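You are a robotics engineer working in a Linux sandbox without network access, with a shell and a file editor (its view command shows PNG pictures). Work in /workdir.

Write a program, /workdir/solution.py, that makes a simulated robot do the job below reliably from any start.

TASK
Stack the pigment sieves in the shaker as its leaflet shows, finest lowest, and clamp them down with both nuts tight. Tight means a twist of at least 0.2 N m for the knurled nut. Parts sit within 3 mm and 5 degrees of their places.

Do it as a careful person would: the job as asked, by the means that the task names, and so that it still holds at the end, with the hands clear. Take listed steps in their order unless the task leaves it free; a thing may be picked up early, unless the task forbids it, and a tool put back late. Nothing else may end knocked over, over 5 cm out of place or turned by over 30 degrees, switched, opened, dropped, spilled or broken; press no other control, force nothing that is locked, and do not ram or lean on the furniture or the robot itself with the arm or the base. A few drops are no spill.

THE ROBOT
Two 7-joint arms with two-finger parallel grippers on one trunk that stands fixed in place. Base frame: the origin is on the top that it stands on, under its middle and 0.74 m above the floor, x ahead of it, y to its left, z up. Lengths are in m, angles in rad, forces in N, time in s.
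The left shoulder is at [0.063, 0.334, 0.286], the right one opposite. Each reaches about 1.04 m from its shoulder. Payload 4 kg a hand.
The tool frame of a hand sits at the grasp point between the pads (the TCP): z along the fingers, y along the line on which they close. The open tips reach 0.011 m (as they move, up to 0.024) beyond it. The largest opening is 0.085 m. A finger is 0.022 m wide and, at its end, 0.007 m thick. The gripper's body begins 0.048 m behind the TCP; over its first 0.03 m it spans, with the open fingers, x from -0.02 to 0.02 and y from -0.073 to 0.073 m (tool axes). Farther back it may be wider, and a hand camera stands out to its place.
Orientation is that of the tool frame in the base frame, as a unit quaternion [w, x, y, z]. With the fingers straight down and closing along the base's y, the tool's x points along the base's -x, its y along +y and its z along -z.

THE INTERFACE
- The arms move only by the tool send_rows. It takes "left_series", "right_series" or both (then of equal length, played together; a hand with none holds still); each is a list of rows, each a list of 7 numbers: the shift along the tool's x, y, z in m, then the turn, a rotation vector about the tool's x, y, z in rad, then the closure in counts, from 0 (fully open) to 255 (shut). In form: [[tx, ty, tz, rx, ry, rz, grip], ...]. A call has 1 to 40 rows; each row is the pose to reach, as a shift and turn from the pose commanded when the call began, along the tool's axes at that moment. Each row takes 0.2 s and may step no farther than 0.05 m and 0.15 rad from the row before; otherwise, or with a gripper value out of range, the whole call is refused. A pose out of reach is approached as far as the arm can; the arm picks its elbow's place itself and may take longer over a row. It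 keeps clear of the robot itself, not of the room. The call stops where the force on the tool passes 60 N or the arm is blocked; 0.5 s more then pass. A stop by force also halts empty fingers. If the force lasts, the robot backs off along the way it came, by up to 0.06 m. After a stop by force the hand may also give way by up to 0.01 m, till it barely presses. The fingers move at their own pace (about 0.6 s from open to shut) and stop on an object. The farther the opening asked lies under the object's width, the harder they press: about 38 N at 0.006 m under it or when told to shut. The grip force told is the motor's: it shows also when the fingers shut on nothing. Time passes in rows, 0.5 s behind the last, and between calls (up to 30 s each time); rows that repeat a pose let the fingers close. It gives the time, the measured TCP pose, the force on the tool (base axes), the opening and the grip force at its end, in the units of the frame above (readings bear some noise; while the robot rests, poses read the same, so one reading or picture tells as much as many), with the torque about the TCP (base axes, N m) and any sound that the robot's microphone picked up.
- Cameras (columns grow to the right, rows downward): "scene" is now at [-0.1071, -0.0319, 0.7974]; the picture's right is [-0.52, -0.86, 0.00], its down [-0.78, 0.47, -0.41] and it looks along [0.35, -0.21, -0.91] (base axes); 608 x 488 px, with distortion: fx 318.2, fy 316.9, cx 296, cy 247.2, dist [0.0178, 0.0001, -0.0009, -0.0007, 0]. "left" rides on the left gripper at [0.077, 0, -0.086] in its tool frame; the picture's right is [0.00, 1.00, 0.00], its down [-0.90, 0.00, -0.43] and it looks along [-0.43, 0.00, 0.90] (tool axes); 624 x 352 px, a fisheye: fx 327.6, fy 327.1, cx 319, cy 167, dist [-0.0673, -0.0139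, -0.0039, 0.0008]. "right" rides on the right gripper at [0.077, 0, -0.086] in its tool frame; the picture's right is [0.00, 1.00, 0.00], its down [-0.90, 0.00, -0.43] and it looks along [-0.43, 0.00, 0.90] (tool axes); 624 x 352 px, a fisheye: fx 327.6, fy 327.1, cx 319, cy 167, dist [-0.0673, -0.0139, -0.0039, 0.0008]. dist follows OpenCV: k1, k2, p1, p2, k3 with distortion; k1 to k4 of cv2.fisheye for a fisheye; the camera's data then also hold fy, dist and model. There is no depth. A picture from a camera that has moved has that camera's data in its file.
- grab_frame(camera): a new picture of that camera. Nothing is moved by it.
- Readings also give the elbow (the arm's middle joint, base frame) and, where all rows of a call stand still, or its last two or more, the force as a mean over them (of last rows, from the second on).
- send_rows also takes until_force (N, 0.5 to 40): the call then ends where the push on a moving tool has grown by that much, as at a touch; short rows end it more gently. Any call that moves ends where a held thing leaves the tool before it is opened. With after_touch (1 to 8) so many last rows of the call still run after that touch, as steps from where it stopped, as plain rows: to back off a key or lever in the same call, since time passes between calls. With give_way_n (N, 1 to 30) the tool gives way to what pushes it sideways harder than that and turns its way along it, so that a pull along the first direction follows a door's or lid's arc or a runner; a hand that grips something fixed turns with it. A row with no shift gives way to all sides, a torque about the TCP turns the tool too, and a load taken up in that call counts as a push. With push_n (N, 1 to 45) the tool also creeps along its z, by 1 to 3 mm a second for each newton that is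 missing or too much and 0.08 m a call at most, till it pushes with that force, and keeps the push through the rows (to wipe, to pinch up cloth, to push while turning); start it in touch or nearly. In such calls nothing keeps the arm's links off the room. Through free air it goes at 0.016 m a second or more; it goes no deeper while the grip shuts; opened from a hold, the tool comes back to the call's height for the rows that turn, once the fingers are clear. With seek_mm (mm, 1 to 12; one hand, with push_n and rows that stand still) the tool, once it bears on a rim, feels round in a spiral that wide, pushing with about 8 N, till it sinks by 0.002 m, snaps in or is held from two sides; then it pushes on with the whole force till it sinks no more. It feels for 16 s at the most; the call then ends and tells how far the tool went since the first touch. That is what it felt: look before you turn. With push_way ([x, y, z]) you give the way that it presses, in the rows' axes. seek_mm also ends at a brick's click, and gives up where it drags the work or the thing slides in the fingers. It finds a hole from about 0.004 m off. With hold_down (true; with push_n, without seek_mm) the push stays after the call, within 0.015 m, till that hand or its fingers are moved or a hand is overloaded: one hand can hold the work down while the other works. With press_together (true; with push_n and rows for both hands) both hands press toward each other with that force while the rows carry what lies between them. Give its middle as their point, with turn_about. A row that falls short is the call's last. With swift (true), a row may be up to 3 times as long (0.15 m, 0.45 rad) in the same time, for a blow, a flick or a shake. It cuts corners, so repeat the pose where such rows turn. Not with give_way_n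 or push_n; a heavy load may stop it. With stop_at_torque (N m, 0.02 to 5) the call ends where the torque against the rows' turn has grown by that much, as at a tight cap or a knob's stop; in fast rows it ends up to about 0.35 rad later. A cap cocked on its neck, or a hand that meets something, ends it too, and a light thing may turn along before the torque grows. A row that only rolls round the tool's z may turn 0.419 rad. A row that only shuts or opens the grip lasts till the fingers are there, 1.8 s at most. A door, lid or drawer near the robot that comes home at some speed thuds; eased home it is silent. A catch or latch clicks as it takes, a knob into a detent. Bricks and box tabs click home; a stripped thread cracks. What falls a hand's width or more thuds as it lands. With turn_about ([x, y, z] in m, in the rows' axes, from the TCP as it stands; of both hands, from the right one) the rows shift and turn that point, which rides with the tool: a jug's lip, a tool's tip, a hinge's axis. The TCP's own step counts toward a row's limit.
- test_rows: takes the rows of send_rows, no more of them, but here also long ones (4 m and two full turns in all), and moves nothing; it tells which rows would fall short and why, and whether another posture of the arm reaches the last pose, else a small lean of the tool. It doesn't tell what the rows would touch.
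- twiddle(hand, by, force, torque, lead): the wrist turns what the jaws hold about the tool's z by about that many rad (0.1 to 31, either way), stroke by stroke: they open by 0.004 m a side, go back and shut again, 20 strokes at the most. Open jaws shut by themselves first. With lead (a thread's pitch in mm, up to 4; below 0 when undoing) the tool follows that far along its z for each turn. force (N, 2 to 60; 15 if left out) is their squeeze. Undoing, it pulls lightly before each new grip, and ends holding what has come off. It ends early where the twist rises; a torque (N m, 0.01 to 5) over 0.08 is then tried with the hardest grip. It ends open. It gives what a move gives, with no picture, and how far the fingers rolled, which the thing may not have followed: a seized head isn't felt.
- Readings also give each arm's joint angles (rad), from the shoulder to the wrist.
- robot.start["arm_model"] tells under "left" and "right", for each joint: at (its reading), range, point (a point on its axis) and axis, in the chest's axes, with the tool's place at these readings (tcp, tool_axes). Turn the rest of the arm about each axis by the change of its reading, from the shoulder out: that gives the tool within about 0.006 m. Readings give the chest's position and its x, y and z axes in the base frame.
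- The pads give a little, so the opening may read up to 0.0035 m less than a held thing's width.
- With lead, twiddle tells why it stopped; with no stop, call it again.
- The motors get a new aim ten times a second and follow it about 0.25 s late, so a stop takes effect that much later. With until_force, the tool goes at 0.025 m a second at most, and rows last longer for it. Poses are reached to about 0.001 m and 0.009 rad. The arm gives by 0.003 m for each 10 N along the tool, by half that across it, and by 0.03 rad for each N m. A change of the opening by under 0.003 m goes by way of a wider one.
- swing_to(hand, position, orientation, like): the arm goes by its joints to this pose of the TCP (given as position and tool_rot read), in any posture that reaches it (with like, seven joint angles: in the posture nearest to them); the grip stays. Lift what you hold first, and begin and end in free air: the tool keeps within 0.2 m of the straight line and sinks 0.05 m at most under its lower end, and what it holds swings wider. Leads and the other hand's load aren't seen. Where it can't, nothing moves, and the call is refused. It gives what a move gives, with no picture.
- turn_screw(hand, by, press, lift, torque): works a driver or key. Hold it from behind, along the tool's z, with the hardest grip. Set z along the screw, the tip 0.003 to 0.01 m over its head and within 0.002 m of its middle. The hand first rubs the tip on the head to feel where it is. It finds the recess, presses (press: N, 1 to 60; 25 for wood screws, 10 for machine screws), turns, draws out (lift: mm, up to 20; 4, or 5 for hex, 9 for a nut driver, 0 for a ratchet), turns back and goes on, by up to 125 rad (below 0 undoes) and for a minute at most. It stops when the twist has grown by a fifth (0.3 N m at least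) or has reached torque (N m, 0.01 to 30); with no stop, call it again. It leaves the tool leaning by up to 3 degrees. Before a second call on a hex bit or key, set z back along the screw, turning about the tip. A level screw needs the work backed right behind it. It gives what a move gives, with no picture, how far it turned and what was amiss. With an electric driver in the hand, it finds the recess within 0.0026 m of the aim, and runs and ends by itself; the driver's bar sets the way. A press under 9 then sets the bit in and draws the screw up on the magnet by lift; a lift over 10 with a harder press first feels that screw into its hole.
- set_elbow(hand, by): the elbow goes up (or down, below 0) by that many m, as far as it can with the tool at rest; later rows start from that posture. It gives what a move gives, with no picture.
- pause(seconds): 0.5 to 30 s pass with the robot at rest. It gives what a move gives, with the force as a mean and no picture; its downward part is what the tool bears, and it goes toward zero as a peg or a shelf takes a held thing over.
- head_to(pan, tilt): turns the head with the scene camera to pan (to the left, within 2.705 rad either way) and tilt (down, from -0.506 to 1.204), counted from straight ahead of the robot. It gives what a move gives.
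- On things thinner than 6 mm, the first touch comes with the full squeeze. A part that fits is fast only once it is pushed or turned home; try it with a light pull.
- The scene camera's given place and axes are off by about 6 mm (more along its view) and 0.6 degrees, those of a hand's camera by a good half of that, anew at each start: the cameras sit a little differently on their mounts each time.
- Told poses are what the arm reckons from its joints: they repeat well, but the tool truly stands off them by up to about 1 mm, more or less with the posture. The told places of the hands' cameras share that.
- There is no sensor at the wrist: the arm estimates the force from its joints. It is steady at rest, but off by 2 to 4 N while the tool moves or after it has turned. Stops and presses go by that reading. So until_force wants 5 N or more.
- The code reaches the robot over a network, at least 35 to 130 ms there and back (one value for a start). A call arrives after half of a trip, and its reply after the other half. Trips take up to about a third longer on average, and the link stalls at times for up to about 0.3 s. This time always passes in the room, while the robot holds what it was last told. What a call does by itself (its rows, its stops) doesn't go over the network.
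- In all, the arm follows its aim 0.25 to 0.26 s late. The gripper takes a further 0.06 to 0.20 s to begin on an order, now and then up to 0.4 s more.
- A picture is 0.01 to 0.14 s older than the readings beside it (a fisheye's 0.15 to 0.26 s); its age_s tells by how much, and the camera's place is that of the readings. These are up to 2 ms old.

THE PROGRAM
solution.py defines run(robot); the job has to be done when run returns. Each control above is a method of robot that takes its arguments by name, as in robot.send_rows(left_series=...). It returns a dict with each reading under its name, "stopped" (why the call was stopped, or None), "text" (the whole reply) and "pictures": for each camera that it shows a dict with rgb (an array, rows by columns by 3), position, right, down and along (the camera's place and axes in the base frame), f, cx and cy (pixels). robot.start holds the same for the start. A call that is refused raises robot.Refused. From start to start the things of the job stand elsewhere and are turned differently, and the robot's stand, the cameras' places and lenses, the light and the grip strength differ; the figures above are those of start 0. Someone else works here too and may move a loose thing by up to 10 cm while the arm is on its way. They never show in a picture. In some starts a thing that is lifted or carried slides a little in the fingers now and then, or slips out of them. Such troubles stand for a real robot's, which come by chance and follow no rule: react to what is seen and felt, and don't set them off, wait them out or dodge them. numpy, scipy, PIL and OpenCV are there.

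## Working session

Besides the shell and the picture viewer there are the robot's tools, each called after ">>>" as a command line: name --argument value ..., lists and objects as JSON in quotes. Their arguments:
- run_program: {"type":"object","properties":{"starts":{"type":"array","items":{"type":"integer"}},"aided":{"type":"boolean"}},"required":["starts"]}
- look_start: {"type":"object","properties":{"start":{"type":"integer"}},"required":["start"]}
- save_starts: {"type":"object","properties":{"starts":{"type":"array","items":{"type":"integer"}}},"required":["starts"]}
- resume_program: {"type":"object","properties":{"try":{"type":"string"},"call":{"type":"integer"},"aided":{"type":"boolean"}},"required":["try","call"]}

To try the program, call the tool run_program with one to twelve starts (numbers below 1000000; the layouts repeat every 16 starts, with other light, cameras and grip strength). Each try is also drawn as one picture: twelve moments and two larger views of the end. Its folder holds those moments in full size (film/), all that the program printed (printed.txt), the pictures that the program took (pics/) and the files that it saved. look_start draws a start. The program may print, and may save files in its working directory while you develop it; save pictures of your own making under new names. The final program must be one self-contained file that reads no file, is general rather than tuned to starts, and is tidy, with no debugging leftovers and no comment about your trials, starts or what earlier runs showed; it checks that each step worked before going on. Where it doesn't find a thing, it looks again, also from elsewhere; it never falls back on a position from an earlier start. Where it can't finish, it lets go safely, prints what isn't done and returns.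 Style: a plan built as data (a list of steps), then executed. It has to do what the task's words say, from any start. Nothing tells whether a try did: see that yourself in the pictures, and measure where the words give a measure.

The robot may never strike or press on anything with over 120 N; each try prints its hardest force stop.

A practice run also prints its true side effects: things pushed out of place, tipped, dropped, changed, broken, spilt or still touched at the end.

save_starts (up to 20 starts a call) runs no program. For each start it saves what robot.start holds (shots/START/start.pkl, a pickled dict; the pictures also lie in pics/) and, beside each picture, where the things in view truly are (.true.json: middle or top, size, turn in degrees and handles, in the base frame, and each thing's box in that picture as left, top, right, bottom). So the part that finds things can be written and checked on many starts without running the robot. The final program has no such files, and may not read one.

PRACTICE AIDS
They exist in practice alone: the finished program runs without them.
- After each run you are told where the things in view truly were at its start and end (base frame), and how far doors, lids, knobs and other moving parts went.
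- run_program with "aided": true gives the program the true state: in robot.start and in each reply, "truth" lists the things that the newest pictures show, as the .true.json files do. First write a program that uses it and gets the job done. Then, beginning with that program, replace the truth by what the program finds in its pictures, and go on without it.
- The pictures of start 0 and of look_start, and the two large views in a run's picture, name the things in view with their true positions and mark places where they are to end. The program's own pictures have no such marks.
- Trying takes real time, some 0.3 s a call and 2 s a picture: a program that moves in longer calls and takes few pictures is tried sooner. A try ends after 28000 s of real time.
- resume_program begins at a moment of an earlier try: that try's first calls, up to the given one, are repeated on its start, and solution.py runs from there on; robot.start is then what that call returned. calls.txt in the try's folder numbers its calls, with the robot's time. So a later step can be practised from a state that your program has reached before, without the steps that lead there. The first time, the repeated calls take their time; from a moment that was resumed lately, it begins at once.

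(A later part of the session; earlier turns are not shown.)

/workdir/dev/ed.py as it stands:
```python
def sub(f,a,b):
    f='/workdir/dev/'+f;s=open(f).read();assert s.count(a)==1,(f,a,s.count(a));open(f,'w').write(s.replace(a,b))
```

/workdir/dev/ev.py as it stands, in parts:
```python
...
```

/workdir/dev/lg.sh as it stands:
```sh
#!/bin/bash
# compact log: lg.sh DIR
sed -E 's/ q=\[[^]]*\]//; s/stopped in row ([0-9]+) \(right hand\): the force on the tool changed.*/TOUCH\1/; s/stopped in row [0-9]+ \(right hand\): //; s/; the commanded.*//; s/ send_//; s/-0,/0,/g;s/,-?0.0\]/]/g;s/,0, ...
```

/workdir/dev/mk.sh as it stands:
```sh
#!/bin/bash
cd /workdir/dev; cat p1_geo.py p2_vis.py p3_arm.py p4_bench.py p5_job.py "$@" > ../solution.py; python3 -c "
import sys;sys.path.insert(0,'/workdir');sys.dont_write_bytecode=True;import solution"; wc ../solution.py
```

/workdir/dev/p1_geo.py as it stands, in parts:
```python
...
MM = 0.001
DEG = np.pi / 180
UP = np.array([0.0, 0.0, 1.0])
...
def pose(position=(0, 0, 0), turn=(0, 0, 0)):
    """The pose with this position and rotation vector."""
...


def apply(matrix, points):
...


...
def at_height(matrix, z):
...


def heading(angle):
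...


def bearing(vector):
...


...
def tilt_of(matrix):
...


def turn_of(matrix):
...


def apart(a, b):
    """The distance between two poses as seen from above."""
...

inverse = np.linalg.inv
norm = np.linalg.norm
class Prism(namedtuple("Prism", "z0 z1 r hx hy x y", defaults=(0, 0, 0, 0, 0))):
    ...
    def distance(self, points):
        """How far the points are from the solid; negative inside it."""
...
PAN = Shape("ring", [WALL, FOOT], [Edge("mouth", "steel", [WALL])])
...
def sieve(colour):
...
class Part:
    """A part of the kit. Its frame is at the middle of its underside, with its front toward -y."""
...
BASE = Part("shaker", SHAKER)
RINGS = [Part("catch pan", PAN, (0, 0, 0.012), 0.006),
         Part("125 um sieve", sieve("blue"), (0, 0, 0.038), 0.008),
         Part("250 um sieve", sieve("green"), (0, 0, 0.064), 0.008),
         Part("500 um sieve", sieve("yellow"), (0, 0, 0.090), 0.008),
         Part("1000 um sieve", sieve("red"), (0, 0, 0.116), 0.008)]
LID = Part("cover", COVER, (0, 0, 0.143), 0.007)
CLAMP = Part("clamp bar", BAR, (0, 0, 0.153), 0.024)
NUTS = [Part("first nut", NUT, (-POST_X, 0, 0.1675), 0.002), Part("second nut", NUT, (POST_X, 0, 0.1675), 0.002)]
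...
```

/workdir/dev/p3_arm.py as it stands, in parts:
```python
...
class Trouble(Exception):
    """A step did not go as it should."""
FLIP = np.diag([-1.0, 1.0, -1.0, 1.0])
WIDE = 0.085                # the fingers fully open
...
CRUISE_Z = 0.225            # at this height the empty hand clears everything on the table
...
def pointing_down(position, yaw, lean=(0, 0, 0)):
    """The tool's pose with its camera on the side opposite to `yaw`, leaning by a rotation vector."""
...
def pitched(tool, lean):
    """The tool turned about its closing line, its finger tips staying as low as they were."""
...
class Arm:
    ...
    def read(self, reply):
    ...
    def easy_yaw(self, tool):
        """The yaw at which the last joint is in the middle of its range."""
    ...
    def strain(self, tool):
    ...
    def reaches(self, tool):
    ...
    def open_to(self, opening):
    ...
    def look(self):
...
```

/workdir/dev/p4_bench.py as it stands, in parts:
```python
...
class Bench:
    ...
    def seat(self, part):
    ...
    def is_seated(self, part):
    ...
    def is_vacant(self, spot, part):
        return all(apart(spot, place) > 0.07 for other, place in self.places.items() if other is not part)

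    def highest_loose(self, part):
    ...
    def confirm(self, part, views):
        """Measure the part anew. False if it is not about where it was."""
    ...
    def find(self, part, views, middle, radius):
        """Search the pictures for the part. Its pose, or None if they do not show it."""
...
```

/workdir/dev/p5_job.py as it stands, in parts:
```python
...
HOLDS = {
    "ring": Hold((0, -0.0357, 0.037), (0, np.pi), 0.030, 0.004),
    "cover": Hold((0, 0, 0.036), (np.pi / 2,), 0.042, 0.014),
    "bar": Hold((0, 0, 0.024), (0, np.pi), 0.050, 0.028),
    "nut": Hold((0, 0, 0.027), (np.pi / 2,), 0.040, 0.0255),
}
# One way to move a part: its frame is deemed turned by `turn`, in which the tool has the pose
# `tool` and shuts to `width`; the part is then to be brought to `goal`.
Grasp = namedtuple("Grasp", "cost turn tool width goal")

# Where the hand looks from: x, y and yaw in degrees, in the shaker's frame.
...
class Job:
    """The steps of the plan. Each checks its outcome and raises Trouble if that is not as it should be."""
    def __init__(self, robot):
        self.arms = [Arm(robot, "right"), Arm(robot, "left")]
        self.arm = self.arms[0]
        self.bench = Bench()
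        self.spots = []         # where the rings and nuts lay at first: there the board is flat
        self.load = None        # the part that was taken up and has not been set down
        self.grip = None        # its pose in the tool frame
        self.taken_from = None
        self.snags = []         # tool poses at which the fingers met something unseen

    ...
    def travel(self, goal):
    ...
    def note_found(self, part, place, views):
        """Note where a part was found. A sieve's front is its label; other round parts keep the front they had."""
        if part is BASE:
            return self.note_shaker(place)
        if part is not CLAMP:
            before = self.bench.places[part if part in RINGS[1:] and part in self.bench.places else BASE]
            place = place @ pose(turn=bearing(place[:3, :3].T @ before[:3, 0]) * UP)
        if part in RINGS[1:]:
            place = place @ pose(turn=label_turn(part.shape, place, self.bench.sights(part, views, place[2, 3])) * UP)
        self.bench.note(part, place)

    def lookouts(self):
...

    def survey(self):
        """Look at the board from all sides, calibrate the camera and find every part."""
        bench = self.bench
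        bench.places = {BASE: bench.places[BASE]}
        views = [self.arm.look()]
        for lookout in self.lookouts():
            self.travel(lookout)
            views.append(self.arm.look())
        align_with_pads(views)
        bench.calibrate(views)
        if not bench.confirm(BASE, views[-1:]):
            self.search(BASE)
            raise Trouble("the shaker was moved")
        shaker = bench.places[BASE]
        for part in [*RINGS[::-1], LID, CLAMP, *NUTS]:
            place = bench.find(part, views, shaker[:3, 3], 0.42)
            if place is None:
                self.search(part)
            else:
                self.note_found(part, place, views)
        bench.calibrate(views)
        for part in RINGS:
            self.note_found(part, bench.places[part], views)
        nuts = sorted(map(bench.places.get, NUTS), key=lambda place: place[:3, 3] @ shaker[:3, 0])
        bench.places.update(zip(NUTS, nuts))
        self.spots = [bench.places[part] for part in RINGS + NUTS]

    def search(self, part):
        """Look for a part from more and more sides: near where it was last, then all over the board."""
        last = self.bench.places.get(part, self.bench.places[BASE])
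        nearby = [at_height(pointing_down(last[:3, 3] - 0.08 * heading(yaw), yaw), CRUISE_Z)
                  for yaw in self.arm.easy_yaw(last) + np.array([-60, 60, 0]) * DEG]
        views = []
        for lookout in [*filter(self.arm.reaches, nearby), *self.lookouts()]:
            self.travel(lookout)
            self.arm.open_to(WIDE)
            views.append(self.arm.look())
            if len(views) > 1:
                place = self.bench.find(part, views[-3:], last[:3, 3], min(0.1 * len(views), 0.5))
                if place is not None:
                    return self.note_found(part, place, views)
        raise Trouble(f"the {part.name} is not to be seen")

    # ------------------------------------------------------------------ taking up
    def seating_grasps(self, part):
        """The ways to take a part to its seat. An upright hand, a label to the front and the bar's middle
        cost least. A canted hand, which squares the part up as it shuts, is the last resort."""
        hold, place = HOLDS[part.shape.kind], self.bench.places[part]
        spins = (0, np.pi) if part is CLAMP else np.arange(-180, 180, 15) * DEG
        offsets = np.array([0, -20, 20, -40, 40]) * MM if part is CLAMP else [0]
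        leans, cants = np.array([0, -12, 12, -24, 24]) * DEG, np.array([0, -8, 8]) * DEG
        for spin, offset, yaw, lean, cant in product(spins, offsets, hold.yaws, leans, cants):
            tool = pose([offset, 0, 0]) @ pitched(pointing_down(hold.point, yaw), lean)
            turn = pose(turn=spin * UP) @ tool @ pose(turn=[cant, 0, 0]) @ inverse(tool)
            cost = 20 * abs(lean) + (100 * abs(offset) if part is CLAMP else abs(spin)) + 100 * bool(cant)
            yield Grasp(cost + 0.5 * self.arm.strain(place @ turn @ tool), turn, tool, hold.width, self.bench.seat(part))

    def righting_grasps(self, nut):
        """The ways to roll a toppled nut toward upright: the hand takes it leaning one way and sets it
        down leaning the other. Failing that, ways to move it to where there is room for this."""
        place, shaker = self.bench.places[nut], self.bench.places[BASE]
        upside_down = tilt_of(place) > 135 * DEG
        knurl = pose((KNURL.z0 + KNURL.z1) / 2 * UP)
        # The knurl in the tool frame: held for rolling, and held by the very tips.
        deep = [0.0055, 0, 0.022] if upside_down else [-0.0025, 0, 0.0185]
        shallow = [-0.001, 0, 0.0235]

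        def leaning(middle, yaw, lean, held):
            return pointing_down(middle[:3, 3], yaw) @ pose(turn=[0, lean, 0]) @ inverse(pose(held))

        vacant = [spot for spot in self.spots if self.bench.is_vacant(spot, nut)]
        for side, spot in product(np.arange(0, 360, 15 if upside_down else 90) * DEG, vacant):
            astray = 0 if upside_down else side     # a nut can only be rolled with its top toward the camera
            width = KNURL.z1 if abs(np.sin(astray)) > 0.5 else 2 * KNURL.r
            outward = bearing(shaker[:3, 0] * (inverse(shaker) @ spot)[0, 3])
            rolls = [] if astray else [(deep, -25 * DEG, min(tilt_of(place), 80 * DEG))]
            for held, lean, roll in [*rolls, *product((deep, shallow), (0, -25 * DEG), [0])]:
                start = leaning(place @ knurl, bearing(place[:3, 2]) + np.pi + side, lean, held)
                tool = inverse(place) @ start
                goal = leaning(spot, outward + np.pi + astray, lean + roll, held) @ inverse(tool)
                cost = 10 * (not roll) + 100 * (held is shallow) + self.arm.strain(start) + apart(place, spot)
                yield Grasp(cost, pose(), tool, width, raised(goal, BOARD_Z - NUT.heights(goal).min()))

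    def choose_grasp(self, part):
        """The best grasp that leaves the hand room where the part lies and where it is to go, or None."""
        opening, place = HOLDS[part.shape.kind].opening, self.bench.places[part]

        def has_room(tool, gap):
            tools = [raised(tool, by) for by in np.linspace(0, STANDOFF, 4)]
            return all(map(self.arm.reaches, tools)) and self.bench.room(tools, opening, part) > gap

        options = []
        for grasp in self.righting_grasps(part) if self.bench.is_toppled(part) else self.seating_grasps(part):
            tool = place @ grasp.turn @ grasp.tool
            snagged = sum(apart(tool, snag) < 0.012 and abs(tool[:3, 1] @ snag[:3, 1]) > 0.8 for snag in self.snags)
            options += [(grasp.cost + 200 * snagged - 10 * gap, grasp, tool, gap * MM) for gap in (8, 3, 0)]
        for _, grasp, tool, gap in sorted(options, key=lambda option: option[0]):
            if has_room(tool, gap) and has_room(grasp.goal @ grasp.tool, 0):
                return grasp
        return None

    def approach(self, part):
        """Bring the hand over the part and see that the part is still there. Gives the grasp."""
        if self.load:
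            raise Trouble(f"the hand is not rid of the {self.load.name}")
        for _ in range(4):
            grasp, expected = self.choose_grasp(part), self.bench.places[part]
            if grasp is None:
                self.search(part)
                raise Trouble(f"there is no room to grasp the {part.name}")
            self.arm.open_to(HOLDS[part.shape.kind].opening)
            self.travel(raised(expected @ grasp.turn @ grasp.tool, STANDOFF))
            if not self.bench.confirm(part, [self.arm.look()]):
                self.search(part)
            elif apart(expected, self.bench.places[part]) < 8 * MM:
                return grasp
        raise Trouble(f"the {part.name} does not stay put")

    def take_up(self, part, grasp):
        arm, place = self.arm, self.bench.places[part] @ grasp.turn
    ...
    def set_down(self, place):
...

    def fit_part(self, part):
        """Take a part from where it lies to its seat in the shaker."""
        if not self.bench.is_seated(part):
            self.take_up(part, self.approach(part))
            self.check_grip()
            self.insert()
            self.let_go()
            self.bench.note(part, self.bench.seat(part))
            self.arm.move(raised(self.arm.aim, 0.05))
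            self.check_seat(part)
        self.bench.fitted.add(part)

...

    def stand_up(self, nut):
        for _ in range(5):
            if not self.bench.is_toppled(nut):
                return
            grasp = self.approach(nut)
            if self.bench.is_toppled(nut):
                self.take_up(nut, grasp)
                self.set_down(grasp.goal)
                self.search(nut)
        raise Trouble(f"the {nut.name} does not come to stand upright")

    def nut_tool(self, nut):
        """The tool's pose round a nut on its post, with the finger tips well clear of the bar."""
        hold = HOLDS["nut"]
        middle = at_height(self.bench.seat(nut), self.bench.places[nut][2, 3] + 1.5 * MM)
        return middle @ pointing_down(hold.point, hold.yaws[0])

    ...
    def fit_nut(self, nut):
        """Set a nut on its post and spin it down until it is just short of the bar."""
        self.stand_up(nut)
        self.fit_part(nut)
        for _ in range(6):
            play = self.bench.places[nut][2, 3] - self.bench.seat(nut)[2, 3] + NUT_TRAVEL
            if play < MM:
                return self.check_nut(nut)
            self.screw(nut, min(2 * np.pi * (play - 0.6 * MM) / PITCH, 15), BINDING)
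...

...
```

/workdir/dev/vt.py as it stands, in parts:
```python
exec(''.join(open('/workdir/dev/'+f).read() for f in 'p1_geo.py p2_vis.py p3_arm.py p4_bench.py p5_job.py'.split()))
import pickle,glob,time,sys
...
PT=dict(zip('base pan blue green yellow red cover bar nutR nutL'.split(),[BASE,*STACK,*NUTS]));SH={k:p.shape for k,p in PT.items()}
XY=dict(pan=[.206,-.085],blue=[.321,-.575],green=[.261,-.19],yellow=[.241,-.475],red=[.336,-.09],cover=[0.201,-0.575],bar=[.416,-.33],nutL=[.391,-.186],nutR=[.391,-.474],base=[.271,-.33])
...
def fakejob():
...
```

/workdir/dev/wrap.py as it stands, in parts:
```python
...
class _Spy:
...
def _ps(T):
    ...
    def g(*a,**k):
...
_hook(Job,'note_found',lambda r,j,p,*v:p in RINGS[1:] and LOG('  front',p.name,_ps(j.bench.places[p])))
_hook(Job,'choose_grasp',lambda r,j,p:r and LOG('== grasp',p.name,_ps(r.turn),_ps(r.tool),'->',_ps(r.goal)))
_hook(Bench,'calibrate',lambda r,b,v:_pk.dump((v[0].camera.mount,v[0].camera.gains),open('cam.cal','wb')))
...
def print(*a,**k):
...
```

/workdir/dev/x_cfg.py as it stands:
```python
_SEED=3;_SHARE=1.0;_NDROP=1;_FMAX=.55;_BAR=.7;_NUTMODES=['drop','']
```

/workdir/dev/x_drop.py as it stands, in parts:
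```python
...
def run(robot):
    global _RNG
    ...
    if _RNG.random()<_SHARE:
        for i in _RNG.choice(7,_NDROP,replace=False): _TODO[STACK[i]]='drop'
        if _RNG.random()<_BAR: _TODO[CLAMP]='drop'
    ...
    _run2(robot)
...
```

```bash
cd /workdir/dev && python3 - <<'E'
from ed import sub
import re
sub('p1_geo.py','''RINGS = [Part("catch pan", PAN, (0, 0, 0.012), 0.006),
         Part("125 um sieve", sieve("blue"), (0, 0, 0.038), 0.008),
         Part("250 um sieve", sieve("green"), (0, 0, 0.064), 0.008),
         Part("500 um sieve", sieve("yellow"), (0, 0, 0.090), 0.008),
         Part("1000 um sieve", sieve("red"), (0, 0, 0.116), 0.008)]
''','''SIEVES = [Part("125 um sieve", sieve("blue"), (0, 0, 0.038), 0.008),
          Part("250 um sieve", sieve("green"), (0, 0, 0.064), 0.008),
          Part("500 um sieve", sieve("yellow"), (0, 0, 0.090), 0.008),
          Part("1000 um sieve", sieve("red"), (0, 0, 0.116), 0.008)]
RINGS = [Part("catch pan", PAN, (0, 0, 0.012), 0.006), *SIEVES]
''')
s=open('p5_job.py').read().replace('RINGS[1:]','SIEVES');open('p5_job.py','w').write(s)
sub('p4_bench.py','''        return all(apart(spot, place) > 0.07 for other, place in self.places.items() if other is not part)
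''','''        return all(solid.distance(apply(inverse(place) @ spot, 0.015 * UP)) > 0.05
                   for other, place in self.places.items() if other is not part for solid in other.shape.solids)
''')
sub('p5_job.py','''# `tool` and shuts to `width`; the part is then to be brought to `goal`.
Grasp = namedtuple("Grasp", "cost turn tool width goal")
''','''# `tool` and shuts to `width`. It then goes to its seat, or to a `stopover` to be grasped anew.
Grasp = namedtuple("Grasp", "cost turn tool width stopover", defaults=[None])
''')
sub('p5_job.py','''        self.spots = []         # where''','''        self.spots = {}         # where''')
sub('p5_job.py','''        self.spots = [bench.places[part] for part in RINGS + NUTS]
''','''        self.spots = {part: bench.places[part] for part in RINGS + NUTS}
''')
sub('p5_job.py','''for spot in self.spots if''','''for spot in self.spots.values() if''')
sub('p5_job.py','''        last = self.bench.places.get(part, self.bench.places[BASE])
        nearby = [at_height(pointing_down(last[:3, 3] - 0.08 * heading(yaw), yaw), CRUISE_Z)
                  for yaw in self.arm.easy_yaw(last) + np.array([-60, 60, 0]) * DEG]
        views = []
        for lookout in [*filter(self.arm.reaches, nearby), *self.lookouts()]:
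            self.travel(lookout)
            self.arm.open_to(WIDE)
            views.append(self.arm.look())
            if len(views) > 1:
                place = self.bench.find(part, views[-3:], last[:3, 3], min(0.1 * len(views), 0.5))
                if place is not None:
                    return self.note_found(part, place, views)
        raise Trouble(f"the {part.name} is not to be seen")
''','''        def facing(place, yaw, distance):
            return at_height(pointing_down(place[:3, 3] - distance * heading(yaw), yaw), CRUISE_Z)

        last = self.bench.places.get(part, self.bench.places[BASE])
        nearby = [facing(last, self.arm.easy_yaw(last) + side * DEG, 0.08) for side in (-60, 60, 0)]
        views, place = [], None
        for lookout in [*filter(self.arm.reaches, nearby), *self.lookouts()]:
            views.append(self.look_from(lookout))
            if len(views) > 1:
                place = self.bench.find(part, views[-3:], last[:3, 3], min(0.1 * len(views), 0.5))
            if place is not None:
                label_side = facing(place, bearing(last[:3, 1]), 0.14)
                if part in SIEVES and self.arm.reaches(label_side):
                    views.append(self.look_from(label_side))
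                return self.note_found(part, place, views)
        raise Trouble(f"the {part.name} is not to be seen")
''')
sub('p5_job.py','''    def survey(self):''','''    def look_from(self, lookout):
        self.travel(lookout)
        if self.arm.closure:
            self.arm.open_to(WIDE)
        return self.arm.look()

    def survey(self):''')
sub('p5_job.py','''        views = [self.arm.look()]
        for lookout in self.lookouts():
            self.travel(lookout)
            views.append(self.arm.look())
''','''        views = [self.arm.look(), *map(self.look_from, self.lookouts())]
''')
sub('p5_job.py','''        """The ways to take a part to its seat. An upright hand, a label to the front and the bar's middle
        cost least. A canted hand, which squares the part up as it shuts, is the last resort."""
        hold, place = HOLDS[part.shape.kind], self.bench.places[part]
''','''        """The ways to take a part to its seat. An upright hand at a ring's front or the bar's middle costs
        least; a canted hand, which squares the part up as it shuts, is the last resort. A sieve that can't be
        taken by its label goes back to its spot first, so that the labels end in line as in the leaflet."""
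        hold, place, spot = HOLDS[part.shape.kind], self.bench.places[part], self.spots.get(part)
        strayed = part in SIEVES and norm(apply(place, hold.point) - apply(spot, hold.point)) > 0.01
        goes_back = strayed and self.bench.is_vacant(spot, part)
''')
sub('p5_job.py','''            tool = pose([offset, 0, 0]) @ pitched(pointing_down(hold.point, yaw), lean)
            turn = pose(turn=spin * UP) @ tool @ pose(turn=[cant, 0, 0]) @ inverse(tool)
            cost = 20 * abs(lean) + (100 * abs(offset) if part is CLAMP else abs(spin)) + 100 * bool(cant)
            yield Grasp(cost + 0.5 * self.arm.strain(place @ turn @ tool), turn, tool, hold.width, self.bench.seat(part))
''','''            spun = pose(turn=spin * UP)
            tool = spun @ pose([offset, 0, 0]) @ pitched(pointing_down(hold.point, yaw), lean)
            turn = tool @ pose(turn=[cant, 0, 0]) @ inverse(tool)
            cost = (20 * abs(lean) + (100 * abs(offset) if part is CLAMP else abs(spin)) + 100 * bool(cant)
                    + 0.5 * self.arm.strain(place @ turn @ tool))
            yield Grasp(cost + 4 * bool(goes_back and spin), turn @ spun, inverse(spun) @ tool, hold.width)
            if goes_back and spin:
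                yield Grasp(cost, turn, tool, hold.width, spot)
''')
sub('p5_job.py','''            if has_room(tool, gap) and has_room(grasp.goal @ grasp.tool, 0):
''','''            goal = self.bench.seat(part) if grasp.stopover is None else grasp.stopover
            if has_room(tool, gap) and has_room(goal @ grasp.tool, 0):
''')
sub('p5_job.py','''    def fit_part(self, part):
        """Take a part from where it lies to its seat in the shaker."""
        if not self.bench.is_seated(part):
            self.take_up(part, self.approach(part))
''','''    def fetch(self, part):
        """Take a part up so that it can be seated. One that lies awkwardly is first set down in a better way."""
        for _ in range(6):
            grasp = self.approach(part)
            self.take_up(part, grasp)
            if grasp.stopover is None:
                return
            self.set_down(grasp.stopover)
            self.search(part)
        raise Trouble(f"the {part.name} does not come to lie right")

    def fit_part(self, part):
        """Take a part from where it lies to its seat in the shaker."""
        if not self.bench.is_seated(part):
            self.fetch(part)
''')
s=open('p5_job.py').read()
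a=s.index('    def stand_up(');b=s.index('    def nut_tool(');s=s[:a]+s[b:]
s=s.replace('        self.stand_up(nut)\n','');open('p5_job.py','w').write(s)
sub('wrap.py',"_ps(r.goal)))","_ps(j.bench.seat(p) if r.stopover is None else r.stopover)))")
E
cat > t36.py <<'E'
exec(open('vt.py').read())
rng=np.random.default_rng(0);import collections
Y=dict(blue=112,green=77,yellow=103,red=68);c=collections.Counter()
for n,k in enumerate(Y):
  for i in range(25):
    j=fakejob();b=j.bench
    for q in Y: b.places[PT[q]]=pose([*XY[q],.009],[0,0,Y[q]*DEG])
    j.spots={p:b.places[p] for p in RINGS+NUTS}
    for p in RINGS[:n+1]: b.places[p]=b.seat(p);b.fitted.add(p)
    while True:
        P=pose(rng.uniform(.03,.1)*heading(rng.uniform(0,6.28))*(i>0))@j.spots[PT[k]]
        if all(s.distance(apply(inverse(pl)@P,.01*UP))>.04 for o,pl in b.places.items() if o is not PT[k] for s in o.shape.solids) and -.59<P[1,3]<-.07 and .2<P[0,3]<.41: break
    b.places[PT[k]]=P;t=time.time();g=j.choose_grasp(PT[k])
    c[k,'none' if g is None else ('stop' if g.stopover is not None else 'direct%d'%round(bearing(g.turn[:3,0])/DEG)),g and round(tilt_of(g.tool@FLIP)/DEG)]+=1
print(c,time.time()-t)
E
python3 t36.py
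```

```text
Counter({('yellow', 'direct0', 0): 22, ('red', 'direct0', 0): 22, ('blue', 'direct0', 0): 21, ('green', 'direct0', 0): 17, ('green', 'stop', 0): 8, ('blue', 'stop', 0): 4, ('red', 'stop', 0): 3, ('yellow', 'stop', 0): 2, ('yellow', 'direct0', 12): 1}) 0.18100595474243164
```

```bash
cd /workdir/dev && python3 - <<'E'
from ed import sub
sub('p5_job.py','''            if not self.bench.confirm(part, [self.arm.look()]):
                self.search(part)
            elif apart(expected, self.bench.places[part]) < 8 * MM:
                return grasp
''','''            if not self.bench.confirm(part, [self.arm.look()]):
                self.search(part)
                continue
            change = inverse(expected) @ self.bench.places[part]
            if norm(change[:3, 3]) < 8 * MM and norm(turn_of(change)) < 10 * DEG:
                return grasp
''')
sub('x_drop.py',"_RNG.choice(7,_NDROP,replace=False)","_RNG.choice(_POOL,_NDROP,replace=False)")
open('x_cfg.py','w').write("_SEED=4;_SHARE=1.0;_POOL=[1,2,3,4];_NDROP=2;_FMAX=.42;_BAR=0;_NUTMODES=['tumble','']\n")
open('x_stop.py','w').write('''
_sg=Job.seating_grasps
def _sg2(self,part):
    gs=list(_sg(self,part));return [g._replace(cost=g.cost+10*(g.stopover is None)) for g in gs]
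Job.seating_grasps=_sg2
''')
E
./mk.sh wrap.py x_cfg.py x_drop.py x_stop.py
```

```text
 1376  7988 68293 ../solution.py
```

>>> run_program --starts '[46,47,54,55,56,57]' --aided true

```text
start 46: the program ran to its end; ended at 1165 s after 444 calls; force stops 0; side effects: none; picture: runs/028_start46/film.png
truly, at the start (base frame, m): catch pan middle [0.206, -0.085, 0.026], turned 90.0 degrees; test sieve middle [0.321, -0.575, 0.026], turned 112.0 degrees; test sieve middle [0.261, -0.19, 0.026], turned 77.0 degrees; test sieve middle [0.241, -0.475, 0.026], turned 103.0 degrees; test sieve middle [0.336, -0.09, 0.026], turned 68.0 degrees; sieve cover middle [0.201, -0.575, 0.026], turned 90.0 degrees; clamp bar middle [0.416, -0.33, 0.023], turned 90.0 degrees; knurled nut middle [0.391, -0.474, 0.017], turned -90.0 degrees; knurled nut middle [0.391, -0.186, 0.017], turned -90.0 degrees; painting t-shirt middle [0.312, -0.774, 0.038], its own corners (two of the hem, then the upper outer ends) [[0.32, -0.854, 0.006], [0.309, -0.782, 0.005], [0.41, -0.725, 0.005], [0.236, -0.829, 0.005]], the middle of its top edge [0.336, -0.686, 0.012], 20% lying open; basket middle [0.321, -0.778, 0.035], turned 0.0 degrees; sieve shaker base middle [0.271, -0.33, 0.094], turned 90.0 degrees; sieve board middle [0.301, -0.33, 0.01], turned 90.0 degrees; empty paint tube middle [0.211, 0.098, 0.045], turned 90.0 degrees
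truly, at the end (base frame, m): catch pan middle [0.272, -0.33, 0.037], turned 90.0 degrees; test sieve middle [0.272, -0.331, 0.063], turned 91.0 degrees; test sieve middle [0.271, -0.331, 0.089], turned 90.0 degrees; test sieve middle [0.271, -0.331, 0.115], turned 90.0 degrees; test sieve middle [0.272, -0.331, 0.141], turned 90.0 degrees; sieve cover middle [0.272, -0.331, 0.168], turned 90.0 degrees; clamp bar middle [0.272, -0.331, 0.165], turned 90.0 degrees; knurled nut middle [0.271, -0.39, 0.176], turned 126.0 degrees; knurled nut middle [0.271, -0.27, 0.177], turned -61.0 degrees; sieve shaker base middle [0.271, -0.33, 0.094], turned 90.0 degrees; sieve board middle [0.301, -0.33, 0.01], turned 90.0 degrees; brass nozzle middle [0.211, 0.158, 0.029], turned 90.0 degrees; brass screw cap middle [0.206, 0.44, 0.008], turned -90.0 degrees; leaflet middle [-0.102, -0.335, 0.133], turned 91.0 degrees
Could not fit the 125 um sieve: injected drop.
Could not fit the 250 um sieve: injected drop.
Could not screw on the first nut: injected drop.
The sieves are stacked and clamped.

start 47: the program ran to its end; ended at 1384 s after 540 calls; force stops 0; side effects: none; picture: runs/028_start47/film.png
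truly, at the start (base frame, m): catch pan middle [0.206, -0.085, 0.026], turned 90.0 degrees; test sieve middle [0.321, -0.575, 0.026], turned 112.0 degrees; test sieve middle [0.261, -0.19, 0.026], turned 77.0 degrees; test sieve middle [0.241, -0.475, 0.026], turned 103.0 degrees; test sieve middle [0.336, -0.09, 0.026], turned 68.0 degrees; sieve cover middle [0.201, -0.575, 0.026], turned 90.0 degrees; clamp bar middle [0.416, -0.33, 0.023], turned 90.0 degrees; knurled nut middle [0.391, -0.474, 0.017], turned -90.0 degrees; knurled nut middle [0.391, -0.186, 0.017], turned -90.0 degrees; painting t-shirt middle [0.312, -0.774, 0.038], its own corners (two of the hem, then the upper outer ends) [[0.32, -0.854, 0.006], [0.308, -0.782, 0.005], [0.41, -0.725, 0.005], [0.236, -0.829, 0.005]], the middle of its top edge [0.336, -0.687, 0.012], 20% lying open; basket middle [0.321, -0.778, 0.035], turned 0.0 degrees; sieve shaker base middle [0.271, -0.33, 0.094], turned 90.0 degrees; sieve board middle [0.301, -0.33, 0.01], turned 90.0 degrees; empty paint tube middle [0.211, 0.098, 0.045], turned 90.0 degrees
truly, at the end (base frame, m): catch pan middle [0.271, -0.33, 0.037], turned 90.0 degrees; test sieve middle [0.272, -0.33, 0.063], turned 92.0 degrees; test sieve middle [0.271, -0.33, 0.089], turned 89.0 degrees; test sieve middle [0.272, -0.33, 0.115], turned 90.0 degrees; test sieve middle [0.272, -0.33, 0.141], turned 90.0 degrees; sieve cover middle [0.272, -0.331, 0.168], turned 85.0 degrees; clamp bar middle [0.272, -0.331, 0.165], turned 90.0 degrees; knurled nut middle [0.271, -0.39, 0.176], turned 87.0 degrees; knurled nut middle [0.271, -0.27, 0.177], turned -61.0 degrees; sieve shaker base middle [0.271, -0.33, 0.094], turned 90.0 degrees; sieve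 board middle [0.301, -0.33, 0.01], turned 90.0 degrees; brass nozzle middle [0.211, 0.158, 0.029], turned 90.0 degrees; brass screw cap middle [0.206, 0.44, 0.008], turned -90.0 degrees
Could not fit the 250 um sieve: it slipped out of the fingers.
Could not fit the 250 um sieve: injected drop.
Could not fit the 500 um sieve: it slipped out of the fingers.
Could not fit the 500 um sieve: injected drop.
Could not screw on the first nut: injected drop.
The sieves are stacked and clamped.

start 54: the program ran to its end; ended at 1380 s after 473 calls; force stops 0; side effects: none; picture: runs/028_start54/film.png
truly, at the start (base frame, m): catch pan middle [0.206, -0.085, 0.026], turned 90.0 degrees; test sieve middle [0.321, -0.575, 0.026], turned 112.0 degrees; test sieve middle [0.261, -0.19, 0.026], turned 77.0 degrees; test sieve middle [0.241, -0.475, 0.026], turned 103.0 degrees; test sieve middle [0.336, -0.09, 0.026], turned 68.0 degrees; sieve cover middle [0.201, -0.575, 0.026], turned 90.0 degrees; clamp bar middle [0.416, -0.33, 0.023], turned 90.0 degrees; knurled nut middle [0.391, -0.474, 0.017], turned -90.0 degrees; knurled nut middle [0.391, -0.186, 0.017], turned -90.0 degrees; sieve shaker base middle [0.271, -0.33, 0.094], turned 90.0 degrees; sieve board middle [0.301, -0.33, 0.01], turned 90.0 degrees; empty paint tube middle [0.211, 0.098, 0.045], turned 90.0 degrees; brass nozzle middle [0.211, 0.158, 0.029], turned 90.0 degrees
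truly, at the end (base frame, m): catch pan middle [0.271, -0.33, 0.037], turned 90.0 degrees; test sieve middle [0.272, -0.33, 0.063], turned 90.0 degrees; test sieve middle [0.272, -0.331, 0.089], turned 90.0 degrees; test sieve middle [0.272, -0.33, 0.115], turned 89.0 degrees; test sieve middle [0.271, -0.331, 0.141], turned 89.0 degrees; sieve cover middle [0.272, -0.33, 0.168], turned 90.0 degrees; clamp bar middle [0.272, -0.331, 0.165], turned 90.0 degrees; knurled nut middle [0.271, -0.39, 0.176], turned 69.0 degrees; knurled nut middle [0.272, -0.27, 0.177], turned -24.0 degrees; sieve shaker base middle [0.272, -0.33, 0.094], turned 90.0 degrees; sieve board middle [0.301, -0.33, 0.01], turned 90.0 degrees; brass nozzle middle [0.211, 0.158, 0.029], turned 90.0 degrees; brass screw cap middle [0.206, 0.44, 0.008], turned -90.0 degrees; palm knob middle [0.211, 0.51, 0.012], turned -90.0 degrees; empty paint tube middle [0.211, 0.098, 0.045], turned 90.0 degrees
Could not fit the 250 um sieve: injected drop.
Could not fit the 500 um sieve: injected drop.
Could not screw on the second nut: injected drop.
The sieves are stacked and clamped.

start 55: the program ran to its end; ended at 1364 s after 538 calls; force stops 0; side effects: none; picture: runs/028_start55/film.png
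truly, at the start (base frame, m): catch pan middle [0.206, -0.085, 0.026], turned 90.0 degrees; test sieve middle [0.321, -0.575, 0.026], turned 112.0 degrees; test sieve middle [0.261, -0.19, 0.026], turned 77.0 degrees; test sieve middle [0.241, -0.475, 0.026], turned 103.0 degrees; test sieve middle [0.336, -0.09, 0.026], turned 68.0 degrees; sieve cover middle [0.201, -0.575, 0.026], turned 90.0 degrees; clamp bar middle [0.416, -0.33, 0.023], turned 90.0 degrees; knurled nut middle [0.391, -0.474, 0.017], turned -90.0 degrees; knurled nut middle [0.391, -0.186, 0.017], turned -90.0 degrees; sieve shaker base middle [0.271, -0.33, 0.094], turned 90.0 degrees; sieve board middle [0.301, -0.33, 0.01], turned 90.0 degrees; painting t-shirt middle [0.312, -0.774, 0.038], its own corners (two of the hem, then the upper outer ends) [[0.32, -0.854, 0.006], [0.308, -0.782, 0.005], [0.41, -0.725, 0.005], [0.236, -0.829, 0.005]], the middle of its top edge [0.336, -0.687, 0.012], 20% lying open; basket middle [0.321, -0.778, 0.035], turned 0.0 degrees; empty paint tube middle [0.211, 0.098, 0.045], turned 90.0 degrees
truly, at the end (base frame, m): catch pan middle [0.272, -0.33, 0.038], turned 89.0 degrees; test sieve middle [0.272, -0.33, 0.063], turned 89.0 degrees; test sieve middle [0.272, -0.33, 0.089], turned 91.0 degrees; test sieve middle [0.272, -0.331, 0.115], turned 134.0 degrees; test sieve middle [0.272, -0.331, 0.141], turned 90.0 degrees; sieve cover middle [0.272, -0.331, 0.168], turned 85.0 degrees; clamp bar middle [0.272, -0.331, 0.165], turned 90.0 degrees; knurled nut middle [0.271, -0.39, 0.176], turned -154.0 degrees; knurled nut middle [0.272, -0.27, 0.177], turned 97.0 degrees; sieve shaker base middle [0.272, -0.33, 0.094], turned 90.0 degrees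; sieve board middle [0.301, -0.33, 0.01], turned 90.0 degrees; brass nozzle middle [0.211, 0.158, 0.029], turned 90.0 degrees; brass screw cap middle [0.206, 0.44, 0.008], turned -90.0 degrees; palm knob middle [0.211, 0.51, 0.012], turned -90.0 degrees
Could not fit the 125 um sieve: injected drop.
Could not fit the 500 um sieve: injected drop.
Could not fit the clamp bar: the clamp bar does not sit right in the fingers.
Could not screw on the first nut: injected drop.
Could not screw on the second nut: it slipped out of the fingers.
The sieves are stacked and clamped.

start 56: the program ran to its end; ended at 1521 s after 534 calls; force stops 0; side effects: none; picture: runs/028_start56/film.png
truly, at the start (base frame, m): catch pan middle [0.206, -0.085, 0.026], turned 90.0 degrees; test sieve middle [0.321, -0.575, 0.026], turned 112.0 degrees; test sieve middle [0.261, -0.19, 0.026], turned 77.0 degrees; test sieve middle [0.241, -0.475, 0.026], turned 103.0 degrees; test sieve middle [0.336, -0.09, 0.026], turned 68.0 degrees; sieve cover middle [0.201, -0.575, 0.026], turned 90.0 degrees; clamp bar middle [0.416, -0.33, 0.023], turned 90.0 degrees; knurled nut middle [0.391, -0.474, 0.017], turned -90.0 degrees; knurled nut middle [0.391, -0.186, 0.017], turned -90.0 degrees; sieve shaker base middle [0.271, -0.33, 0.094], turned 90.0 degrees; sieve board middle [0.301, -0.33, 0.01], turned 90.0 degrees; empty paint tube middle [0.211, 0.098, 0.045], turned 90.0 degrees; brass nozzle middle [0.211, 0.158, 0.029], turned 90.0 degrees; painting t-shirt middle [0.312, -0.774, 0.038], its own corners (two of the hem, then the upper outer ends) [[0.32, -0.854, 0.006], [0.308, -0.782, 0.005], [0.41, -0.725, 0.005], [0.236, -0.829, 0.005]], the middle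 of its top edge [0.336, -0.687, 0.012], 20% lying open; basket middle [0.321, -0.778, 0.035], turned 0.0 degrees
truly, at the end (base frame, m): catch pan middle [0.271, -0.33, 0.037], turned 89.0 degrees; test sieve middle [0.271, -0.33, 0.063], turned 60.0 degrees; test sieve middle [0.272, -0.331, 0.089], turned 89.0 degrees; test sieve middle [0.272, -0.331, 0.115], turned 92.0 degrees; test sieve middle [0.271, -0.331, 0.141], turned 89.0 degrees; sieve cover middle [0.272, -0.331, 0.168], turned 90.0 degrees; clamp bar middle [0.272, -0.331, 0.165], turned 90.0 degrees; knurled nut middle [0.271, -0.39, 0.176], turned 70.0 degrees; knurled nut middle [0.271, -0.27, 0.177], turned -173.0 degrees; sieve shaker base middle [0.271, -0.33, 0.094], turned 90.0 degrees; sieve board middle [0.301, -0.33, 0.01], turned 90.0 degrees; brass nozzle middle [0.211, 0.158, 0.029], turned 90.0 degrees; brass screw cap middle [0.206, 0.44, 0.008], turned -90.0 degrees; leaflet middle [-0.115, -0.343, 0.133], turned 91.0 degrees
Could not fit the 125 um sieve: the fingers met something.
Could not fit the 500 um sieve: injected drop.
Could not fit the 1000 um sieve: injected drop.
Could not screw on the second nut: injected drop.
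The sieves are stacked and clamped.

start 57: the program ran to its end; ended at 632 s after 345 calls; force stops 0; side effects: none; picture: runs/028_start57/film.png
truly, at the start (base frame, m): catch pan middle [0.206, -0.085, 0.026], turned 90.0 degrees; test sieve middle [0.321, -0.575, 0.026], turned 112.0 degrees; test sieve middle [0.261, -0.19, 0.026], turned 77.0 degrees; test sieve middle [0.241, -0.475, 0.026], turned 103.0 degrees; test sieve middle [0.336, -0.09, 0.026], turned 68.0 degrees; sieve cover middle [0.201, -0.575, 0.026], turned 90.0 degrees; clamp bar middle [0.416, -0.33, 0.023], turned 90.0 degrees; knurled nut middle [0.391, -0.474, 0.017], turned -90.0 degrees; knurled nut middle [0.391, -0.186, 0.017], turned -90.0 degrees; sieve shaker base middle [0.271, -0.33, 0.094], turned 90.0 degrees; sieve board middle [0.301, -0.33, 0.01], turned 90.0 degrees; painting t-shirt middle [0.312, -0.774, 0.038], its own corners (two of the hem, then the upper outer ends) [[0.32, -0.854, 0.006], [0.309, -0.782, 0.005], [0.41, -0.725, 0.005], [0.236, -0.829, 0.005]], the middle of its top edge [0.336, -0.686, 0.012], 20% lying open; basket middle [0.321, -0.778, 0.035], turned 0.0 degrees; empty paint tube middle [0.211, 0.098, 0.045], turned 90.0 degrees
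truly, at the end (base frame, m): catch pan middle [0.271, -0.33, 0.038], turned 90.0 degrees; test sieve middle [0.271, -0.33, 0.064], turned 90.0 degrees; test sieve middle [0.271, -0.33, 0.09], turned 90.0 degrees; test sieve middle [0.271, -0.33, 0.116], turned 90.0 degrees; test sieve middle [0.271, -0.33, 0.142], turned 88.0 degrees; sieve cover middle [0.272, -0.33, 0.169], turned 90.0 degrees; clamp bar middle [0.376, -0.33, 0.013], turned 90.0 degrees; knurled nut middle [0.391, -0.474, 0.017], turned -90.0 degrees; knurled nut middle [0.393, -0.185, 0.017], turned -95.0 degrees; sieve shaker base middle [0.271, -0.33, 0.094], turned 90.0 degrees; sieve board middle [0.301, -0.33, 0.01], turned 90.0 degrees; brass nozzle middle [0.211, 0.158, 0.029], turned 90.0 degrees; brass screw cap middle [0.206, 0.44, 0.008], turned -90.0 degrees; palm knob middle [0.211, 0.51, 0.012], turned -90.0 degrees
Could not fit the 250 um sieve: injected drop.
Could not fit the 500 um sieve: injected drop.
Could not fit the clamp bar: it slipped out of the fingers.
Could not fit the clamp bar: the fingers missed the clamp bar.
Could not fit the clamp bar: the fingers missed the clamp bar.
Could not fit the clamp bar: the fingers missed the clamp bar.
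Could not fit the clamp bar: the fingers missed the clamp bar.
Could not fit the clamp bar: the fingers missed the clamp bar.
Could not fit the clamp bar: the fingers missed the clamp bar.
Could not fit the clamp bar: the fingers missed the clamp bar.
Not done: fit the clamp bar; screw on the first nut; screw on the second nut; bring the first nut to bear; tighten the first nut; bring the second nut to bear; tighten the second nut; feel that the first nut is still tight; look the clamp over.
```

```bash
cd /workdir/dev; python3 ev.py ../runs/028_start5[567] | cut -c1-200 | head -16; ./lg.sh 028_start57 | grep -B8 -m1 "fingers missed" | grep -v pause| cut -c1-170; for r in 55 56; do ./lg.sh 028_start$r | grep -E "== grasp (125|500)|front (125|500)" | tail -n +5 | cut -c1-130; done; ./lg.sh 028_start55 | grep -B7 -m1 "bar does not sit" | grep -v pause| cut -c1-190
```

```text
===== 28_start55
fit the 125 um sieve: injected drop.  | #56 p=[373.3,-458.9,104.8] op=13.9 g=0   | sieve[329,-529,26]y110t0 | [329.8,-528.8,9.0]y-0.3t0.0 [0.95] [321.7,-576.1,9.0]y-0.0t0.0 [0.96]
fit the 500 um sieve: injected drop.  | #145 p=[397.7,-462.4,104.0] op=13.9 g=0   | sieve[347,-475,34]y101t14 nut[392,-474,17]y-90t0 | [351.8,-474.4,16.1]y0.0t15.7 [0.44, 0.45, 0.86, 0.87] [242.5,-477
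fit the clamp bar: the clamp bar does not sit right in the fingers. | #265 p=[272.3,-329.7,231.7] op=27.9 g=38   |  | [271.8,-329.6,9.0]y90.1t0.0 [0.4, 0.42, 0.46, 1.0] [416.7,-329.5,19.0]y90.1t0.0 [0
screw on the first nut: injected drop.  | #322 p=[378.7,-389.4,115.4] op=35.4 g=0   | nut[352,-373,21]y133t90 | [347.3,-377.8,21.7]y132.1t90.0 [0.6, 0.61, 0.79, 0.81] [393.1,-473.5,9.0]y0.1t0.0 [0.52,
screw on the second nut: it slipped out of the fingers.  | #405 p=[391.4,-185.5,71.5] op=0.0 g=18   | nut[397,-205,21]y-168t90 | [397.2,-195.6,21.7]y7.4t90.0 [0.78, 0.8, 0.82, 0.84] [391.2,-184.5,9.0]
===== 28_start56
fit the 125 um sieve: the fingers met something.  | #49 p=[355.3,-562.6,67.0] op=30.0 g=0  TOUCH7 | sieve[372,-578,26]y113t0 | [372.0,-577.3,9.0]y-0.1t0.0 [0.94]
fit the 500 um sieve: injected drop.  | #142 p=[397.0,-494.9,103.8] op=14.9 g=0   | sieve[328,-477,26]y101t0 | [327.7,-476.7,6.3]y0.2t3.4 [0.84, 0.85, 0.86, 0.87] [240.5,-476.8,5.7]y-0.3t3.7 [0.85, 0.
fit the 1000 um sieve: injected drop.  | #209 p=[392.8,-296.0,104.2] op=13.9 g=0   | sieve[346,-218,26]y82t0 | [345.2,-218.6,9.0]y-0.3t0.0 [0.88]
screw on the second nut: injected drop.  | #374 p=[387.8,-241.8,111.7] op=35.6 g=0   | nut[361,-259,21]y46t90 | [355.4,-253.7,21.7]y47.3t90.0 [0.58, 0.64, 0.66, 0.94] [391.5,-189.0,9.0]y0.3t0.0 [0.66,
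===== 28_start57
fit the 250 um sieve: injected drop.  | #77 p=[396.7,-204.0,104.0] op=14.0 g=0   | sieve[343,-193,26]y78t0 nut[393,-185,17]y-94t0 | [343.7,-193.4,9.0]y-0.0t0.0 [0.96] [262.4,-190.5,9.0]y-0.4t0.0 [0.98
fit the 500 um sieve: injected drop.  | #144 p=[396.9,-372.0,104.7] op=14.0 g=0   | sieve[368,-426,26]y84t0 | [367.1,-426.8,9.0]y-0.2t0.0 [0.8, 0.85] [241.4,-474.3,9.0]y1.1t0.0 [0.79, 0.84]
fit the clamp bar: it slipped out of the fingers.  | #251 p=[415.6,-330.3,77.9] op=0.0 g=22   | bar[383,-330,18]y90t22 | [385.2,-328.0,19.0]y89.5t0.0 [0.73, 0.75, 0.99]
fit the clamp bar: the fingers missed the clamp bar.  | #272 p=[382.9,-330.2,42.6] op=50.0 g=0   | bar[376,-330,13]y90t0 | [378.7,-332.3,19.0]y89.7t0.0 [0.53, 0.79, 0.8, 1.0]
#267 PIC
  confirm clamp bar True [382.8,-330.0,19.0]y89.7t0.0 (a=0.77 d=[-2.4,-2.0,0,0,0,0.2]) (a=0.99 d=[1.0,-0.5,-5.6,-0.6,-19.4,0.1])
#268 t=505.7 [9, 9] p=[383.3,-330.1,77.9] F=[0.2,1.3,0.1] op=50.5 g=0  
#269 t=507.8 [7, 8] p=[382.7,-329.7,51.2] F=[-0.5,-1.5,0.2] op=50.5 g=0  
#270 t=509.4 [5, 6] p=[382.4,-329.8,42.7] F=[-0.3,-0.3,1.1] op=50.5 g=0  
#271 t=510.8 [1] p=[382.9,-330.2,42.6] F=[0.4,-0.3,-1.5] op=0.0 g=24  
#272 t=512.0 [1] p=[382.9,-330.2,42.6] F=[0.7,-0.1,-2.1] op=50.0 g=0  
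!! Could not fit the clamp bar: the fingers missed the clamp bar. 
== grasp 125 um sieve [0.0,0.0]y0.0t0.0 [0.0,-35.7,37.0]y180.0t180.0 -> [271.7,-329.8,47.0]y90.1t0.0
  front 125 um sieve [329.8,-528.8,9.0]y110.3t0.0
== grasp 125 um sieve [0.0,0.0]y0.0t0.0 [-9.2,-34.5,37.0]y165.0t180.0 -> [322.0,-576.1,9.0]y112.1t0.0
  front 125 um sieve [321.7,-576.1,9.0]y112.2t0.0
== grasp 125 um sieve [0.0,0.0]y0.0t0.0 [0.0,-35.7,37.0]y180.0t180.0 -> [271.7,-329.8,47.0]y90.1t0.0
== grasp 500 um sieve [0.0,0.0]y0.0t0.0 [0.0,-35.7,37.0]y180.0t180.0 -> [272.1,-329.7,99.0]y90.0t0.0
  front 500 um sieve [351.8,-474.4,16.1]y100.6t15.7
== grasp 500 um sieve [0.0,0.0]y-0.0t0.0 [9.2,-34.5,37.0]y-165.0t180.0 -> [241.7,-475.2,9.0]y103.1t0.0
  front 500 um sieve [242.5,-477.1,5.9]y104.3t3.5
== grasp 500 um sieve [0.0,0.0]y-45.0t0.0 [-0.0,-35.7,37.0]y-180.0t180.0 -> [272.1,-329.7,99.0]y90.0t0.0
== grasp 125 um sieve [0.0,0.0]y0.0t0.0 [0.0,-35.7,37.0]y180.0t180.0 -> [270.7,-330.1,47.0]y90.0t0.0
== grasp 125 um sieve [0.0,0.0]y30.0t0.0 [-0.0,-35.7,37.0]y-180.0t180.0 -> [270.7,-330.1,47.0]y90.0t0.0
  front 125 um sieve [372.0,-577.3,9.0]y113.8t0.0
== grasp 125 um sieve [0.0,0.0]y-0.0t0.0 [9.2,-34.5,37.0]y-165.0t180.0 -> [322.3,-573.6,12.1]y111.8t2.3
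  front 125 um sieve [322.2,-575.2,9.0]y111.6t0.0
== grasp 125 um sieve [0.0,0.0]y30.0t0.0 [-0.0,-35.7,37.0]y-180.0t180.0 -> [270.7,-330.1,47.0]y90.0t0.0
== grasp 500 um sieve [0.0,0.0]y-45.0t0.0 [-0.0,-35.7,37.0]y-180.0t180.0 -> [270.5,-330.2,99.0]y90.0t0.0
  front 500 um sieve [327.7,-476.7,6.3]y101.8t3.4
== grasp 500 um sieve [0.0,0.0]y-0.0t0.0 [-25.2,-25.2,37.0]y-45.0t180.0 -> [241.2,-476.0,6.0]y101.7t3.5
  front 500 um sieve [240.5,-476.8,5.7]y99.8t3.7
== grasp 500 um sieve [0.0,0.0]y0.0t0.0 [-4.2,-35.7,38.8]y180.0t168.0 -> [270.5,-330.2,99.0]y90.0t0.0
#260 t=471.8 [3, 8] p=[271.5,-329.8,219.7] F=[-0.1,0.7,-0.1] op=27.9 g=38  
#261 t=473.2 [4, 6] p=[272.0,-329.5,213.4] F=[-0.5,-0.7,-0.8] op=27.9 g=38  
#262 t=475.9 [17, 6] p=[272.7,-329.5,197.9] F=[-0.9,0.6,-3.3] op=27.9 g=38  TOUCH11
#263 t=478.9 [12, 8] p=[272.2,-330.1,220.1] F=[0.7,0.2,-1.7] op=27.9 g=38  
#264 t=480.1 [3, 10] p=[272.4,-329.6,232.0] F=[-0.2,-0.3] op=27.9 g=38  
#266 PIC bar[272,-330,211]y90t5
!! Could not fit the clamp bar: the clamp bar does not sit right in the fingers. (a=0.38 d=[0,-0.3,-1.9,0,0,0.7]) (a=0.59 d=[7.0,0,0,0.1,1.5])
```

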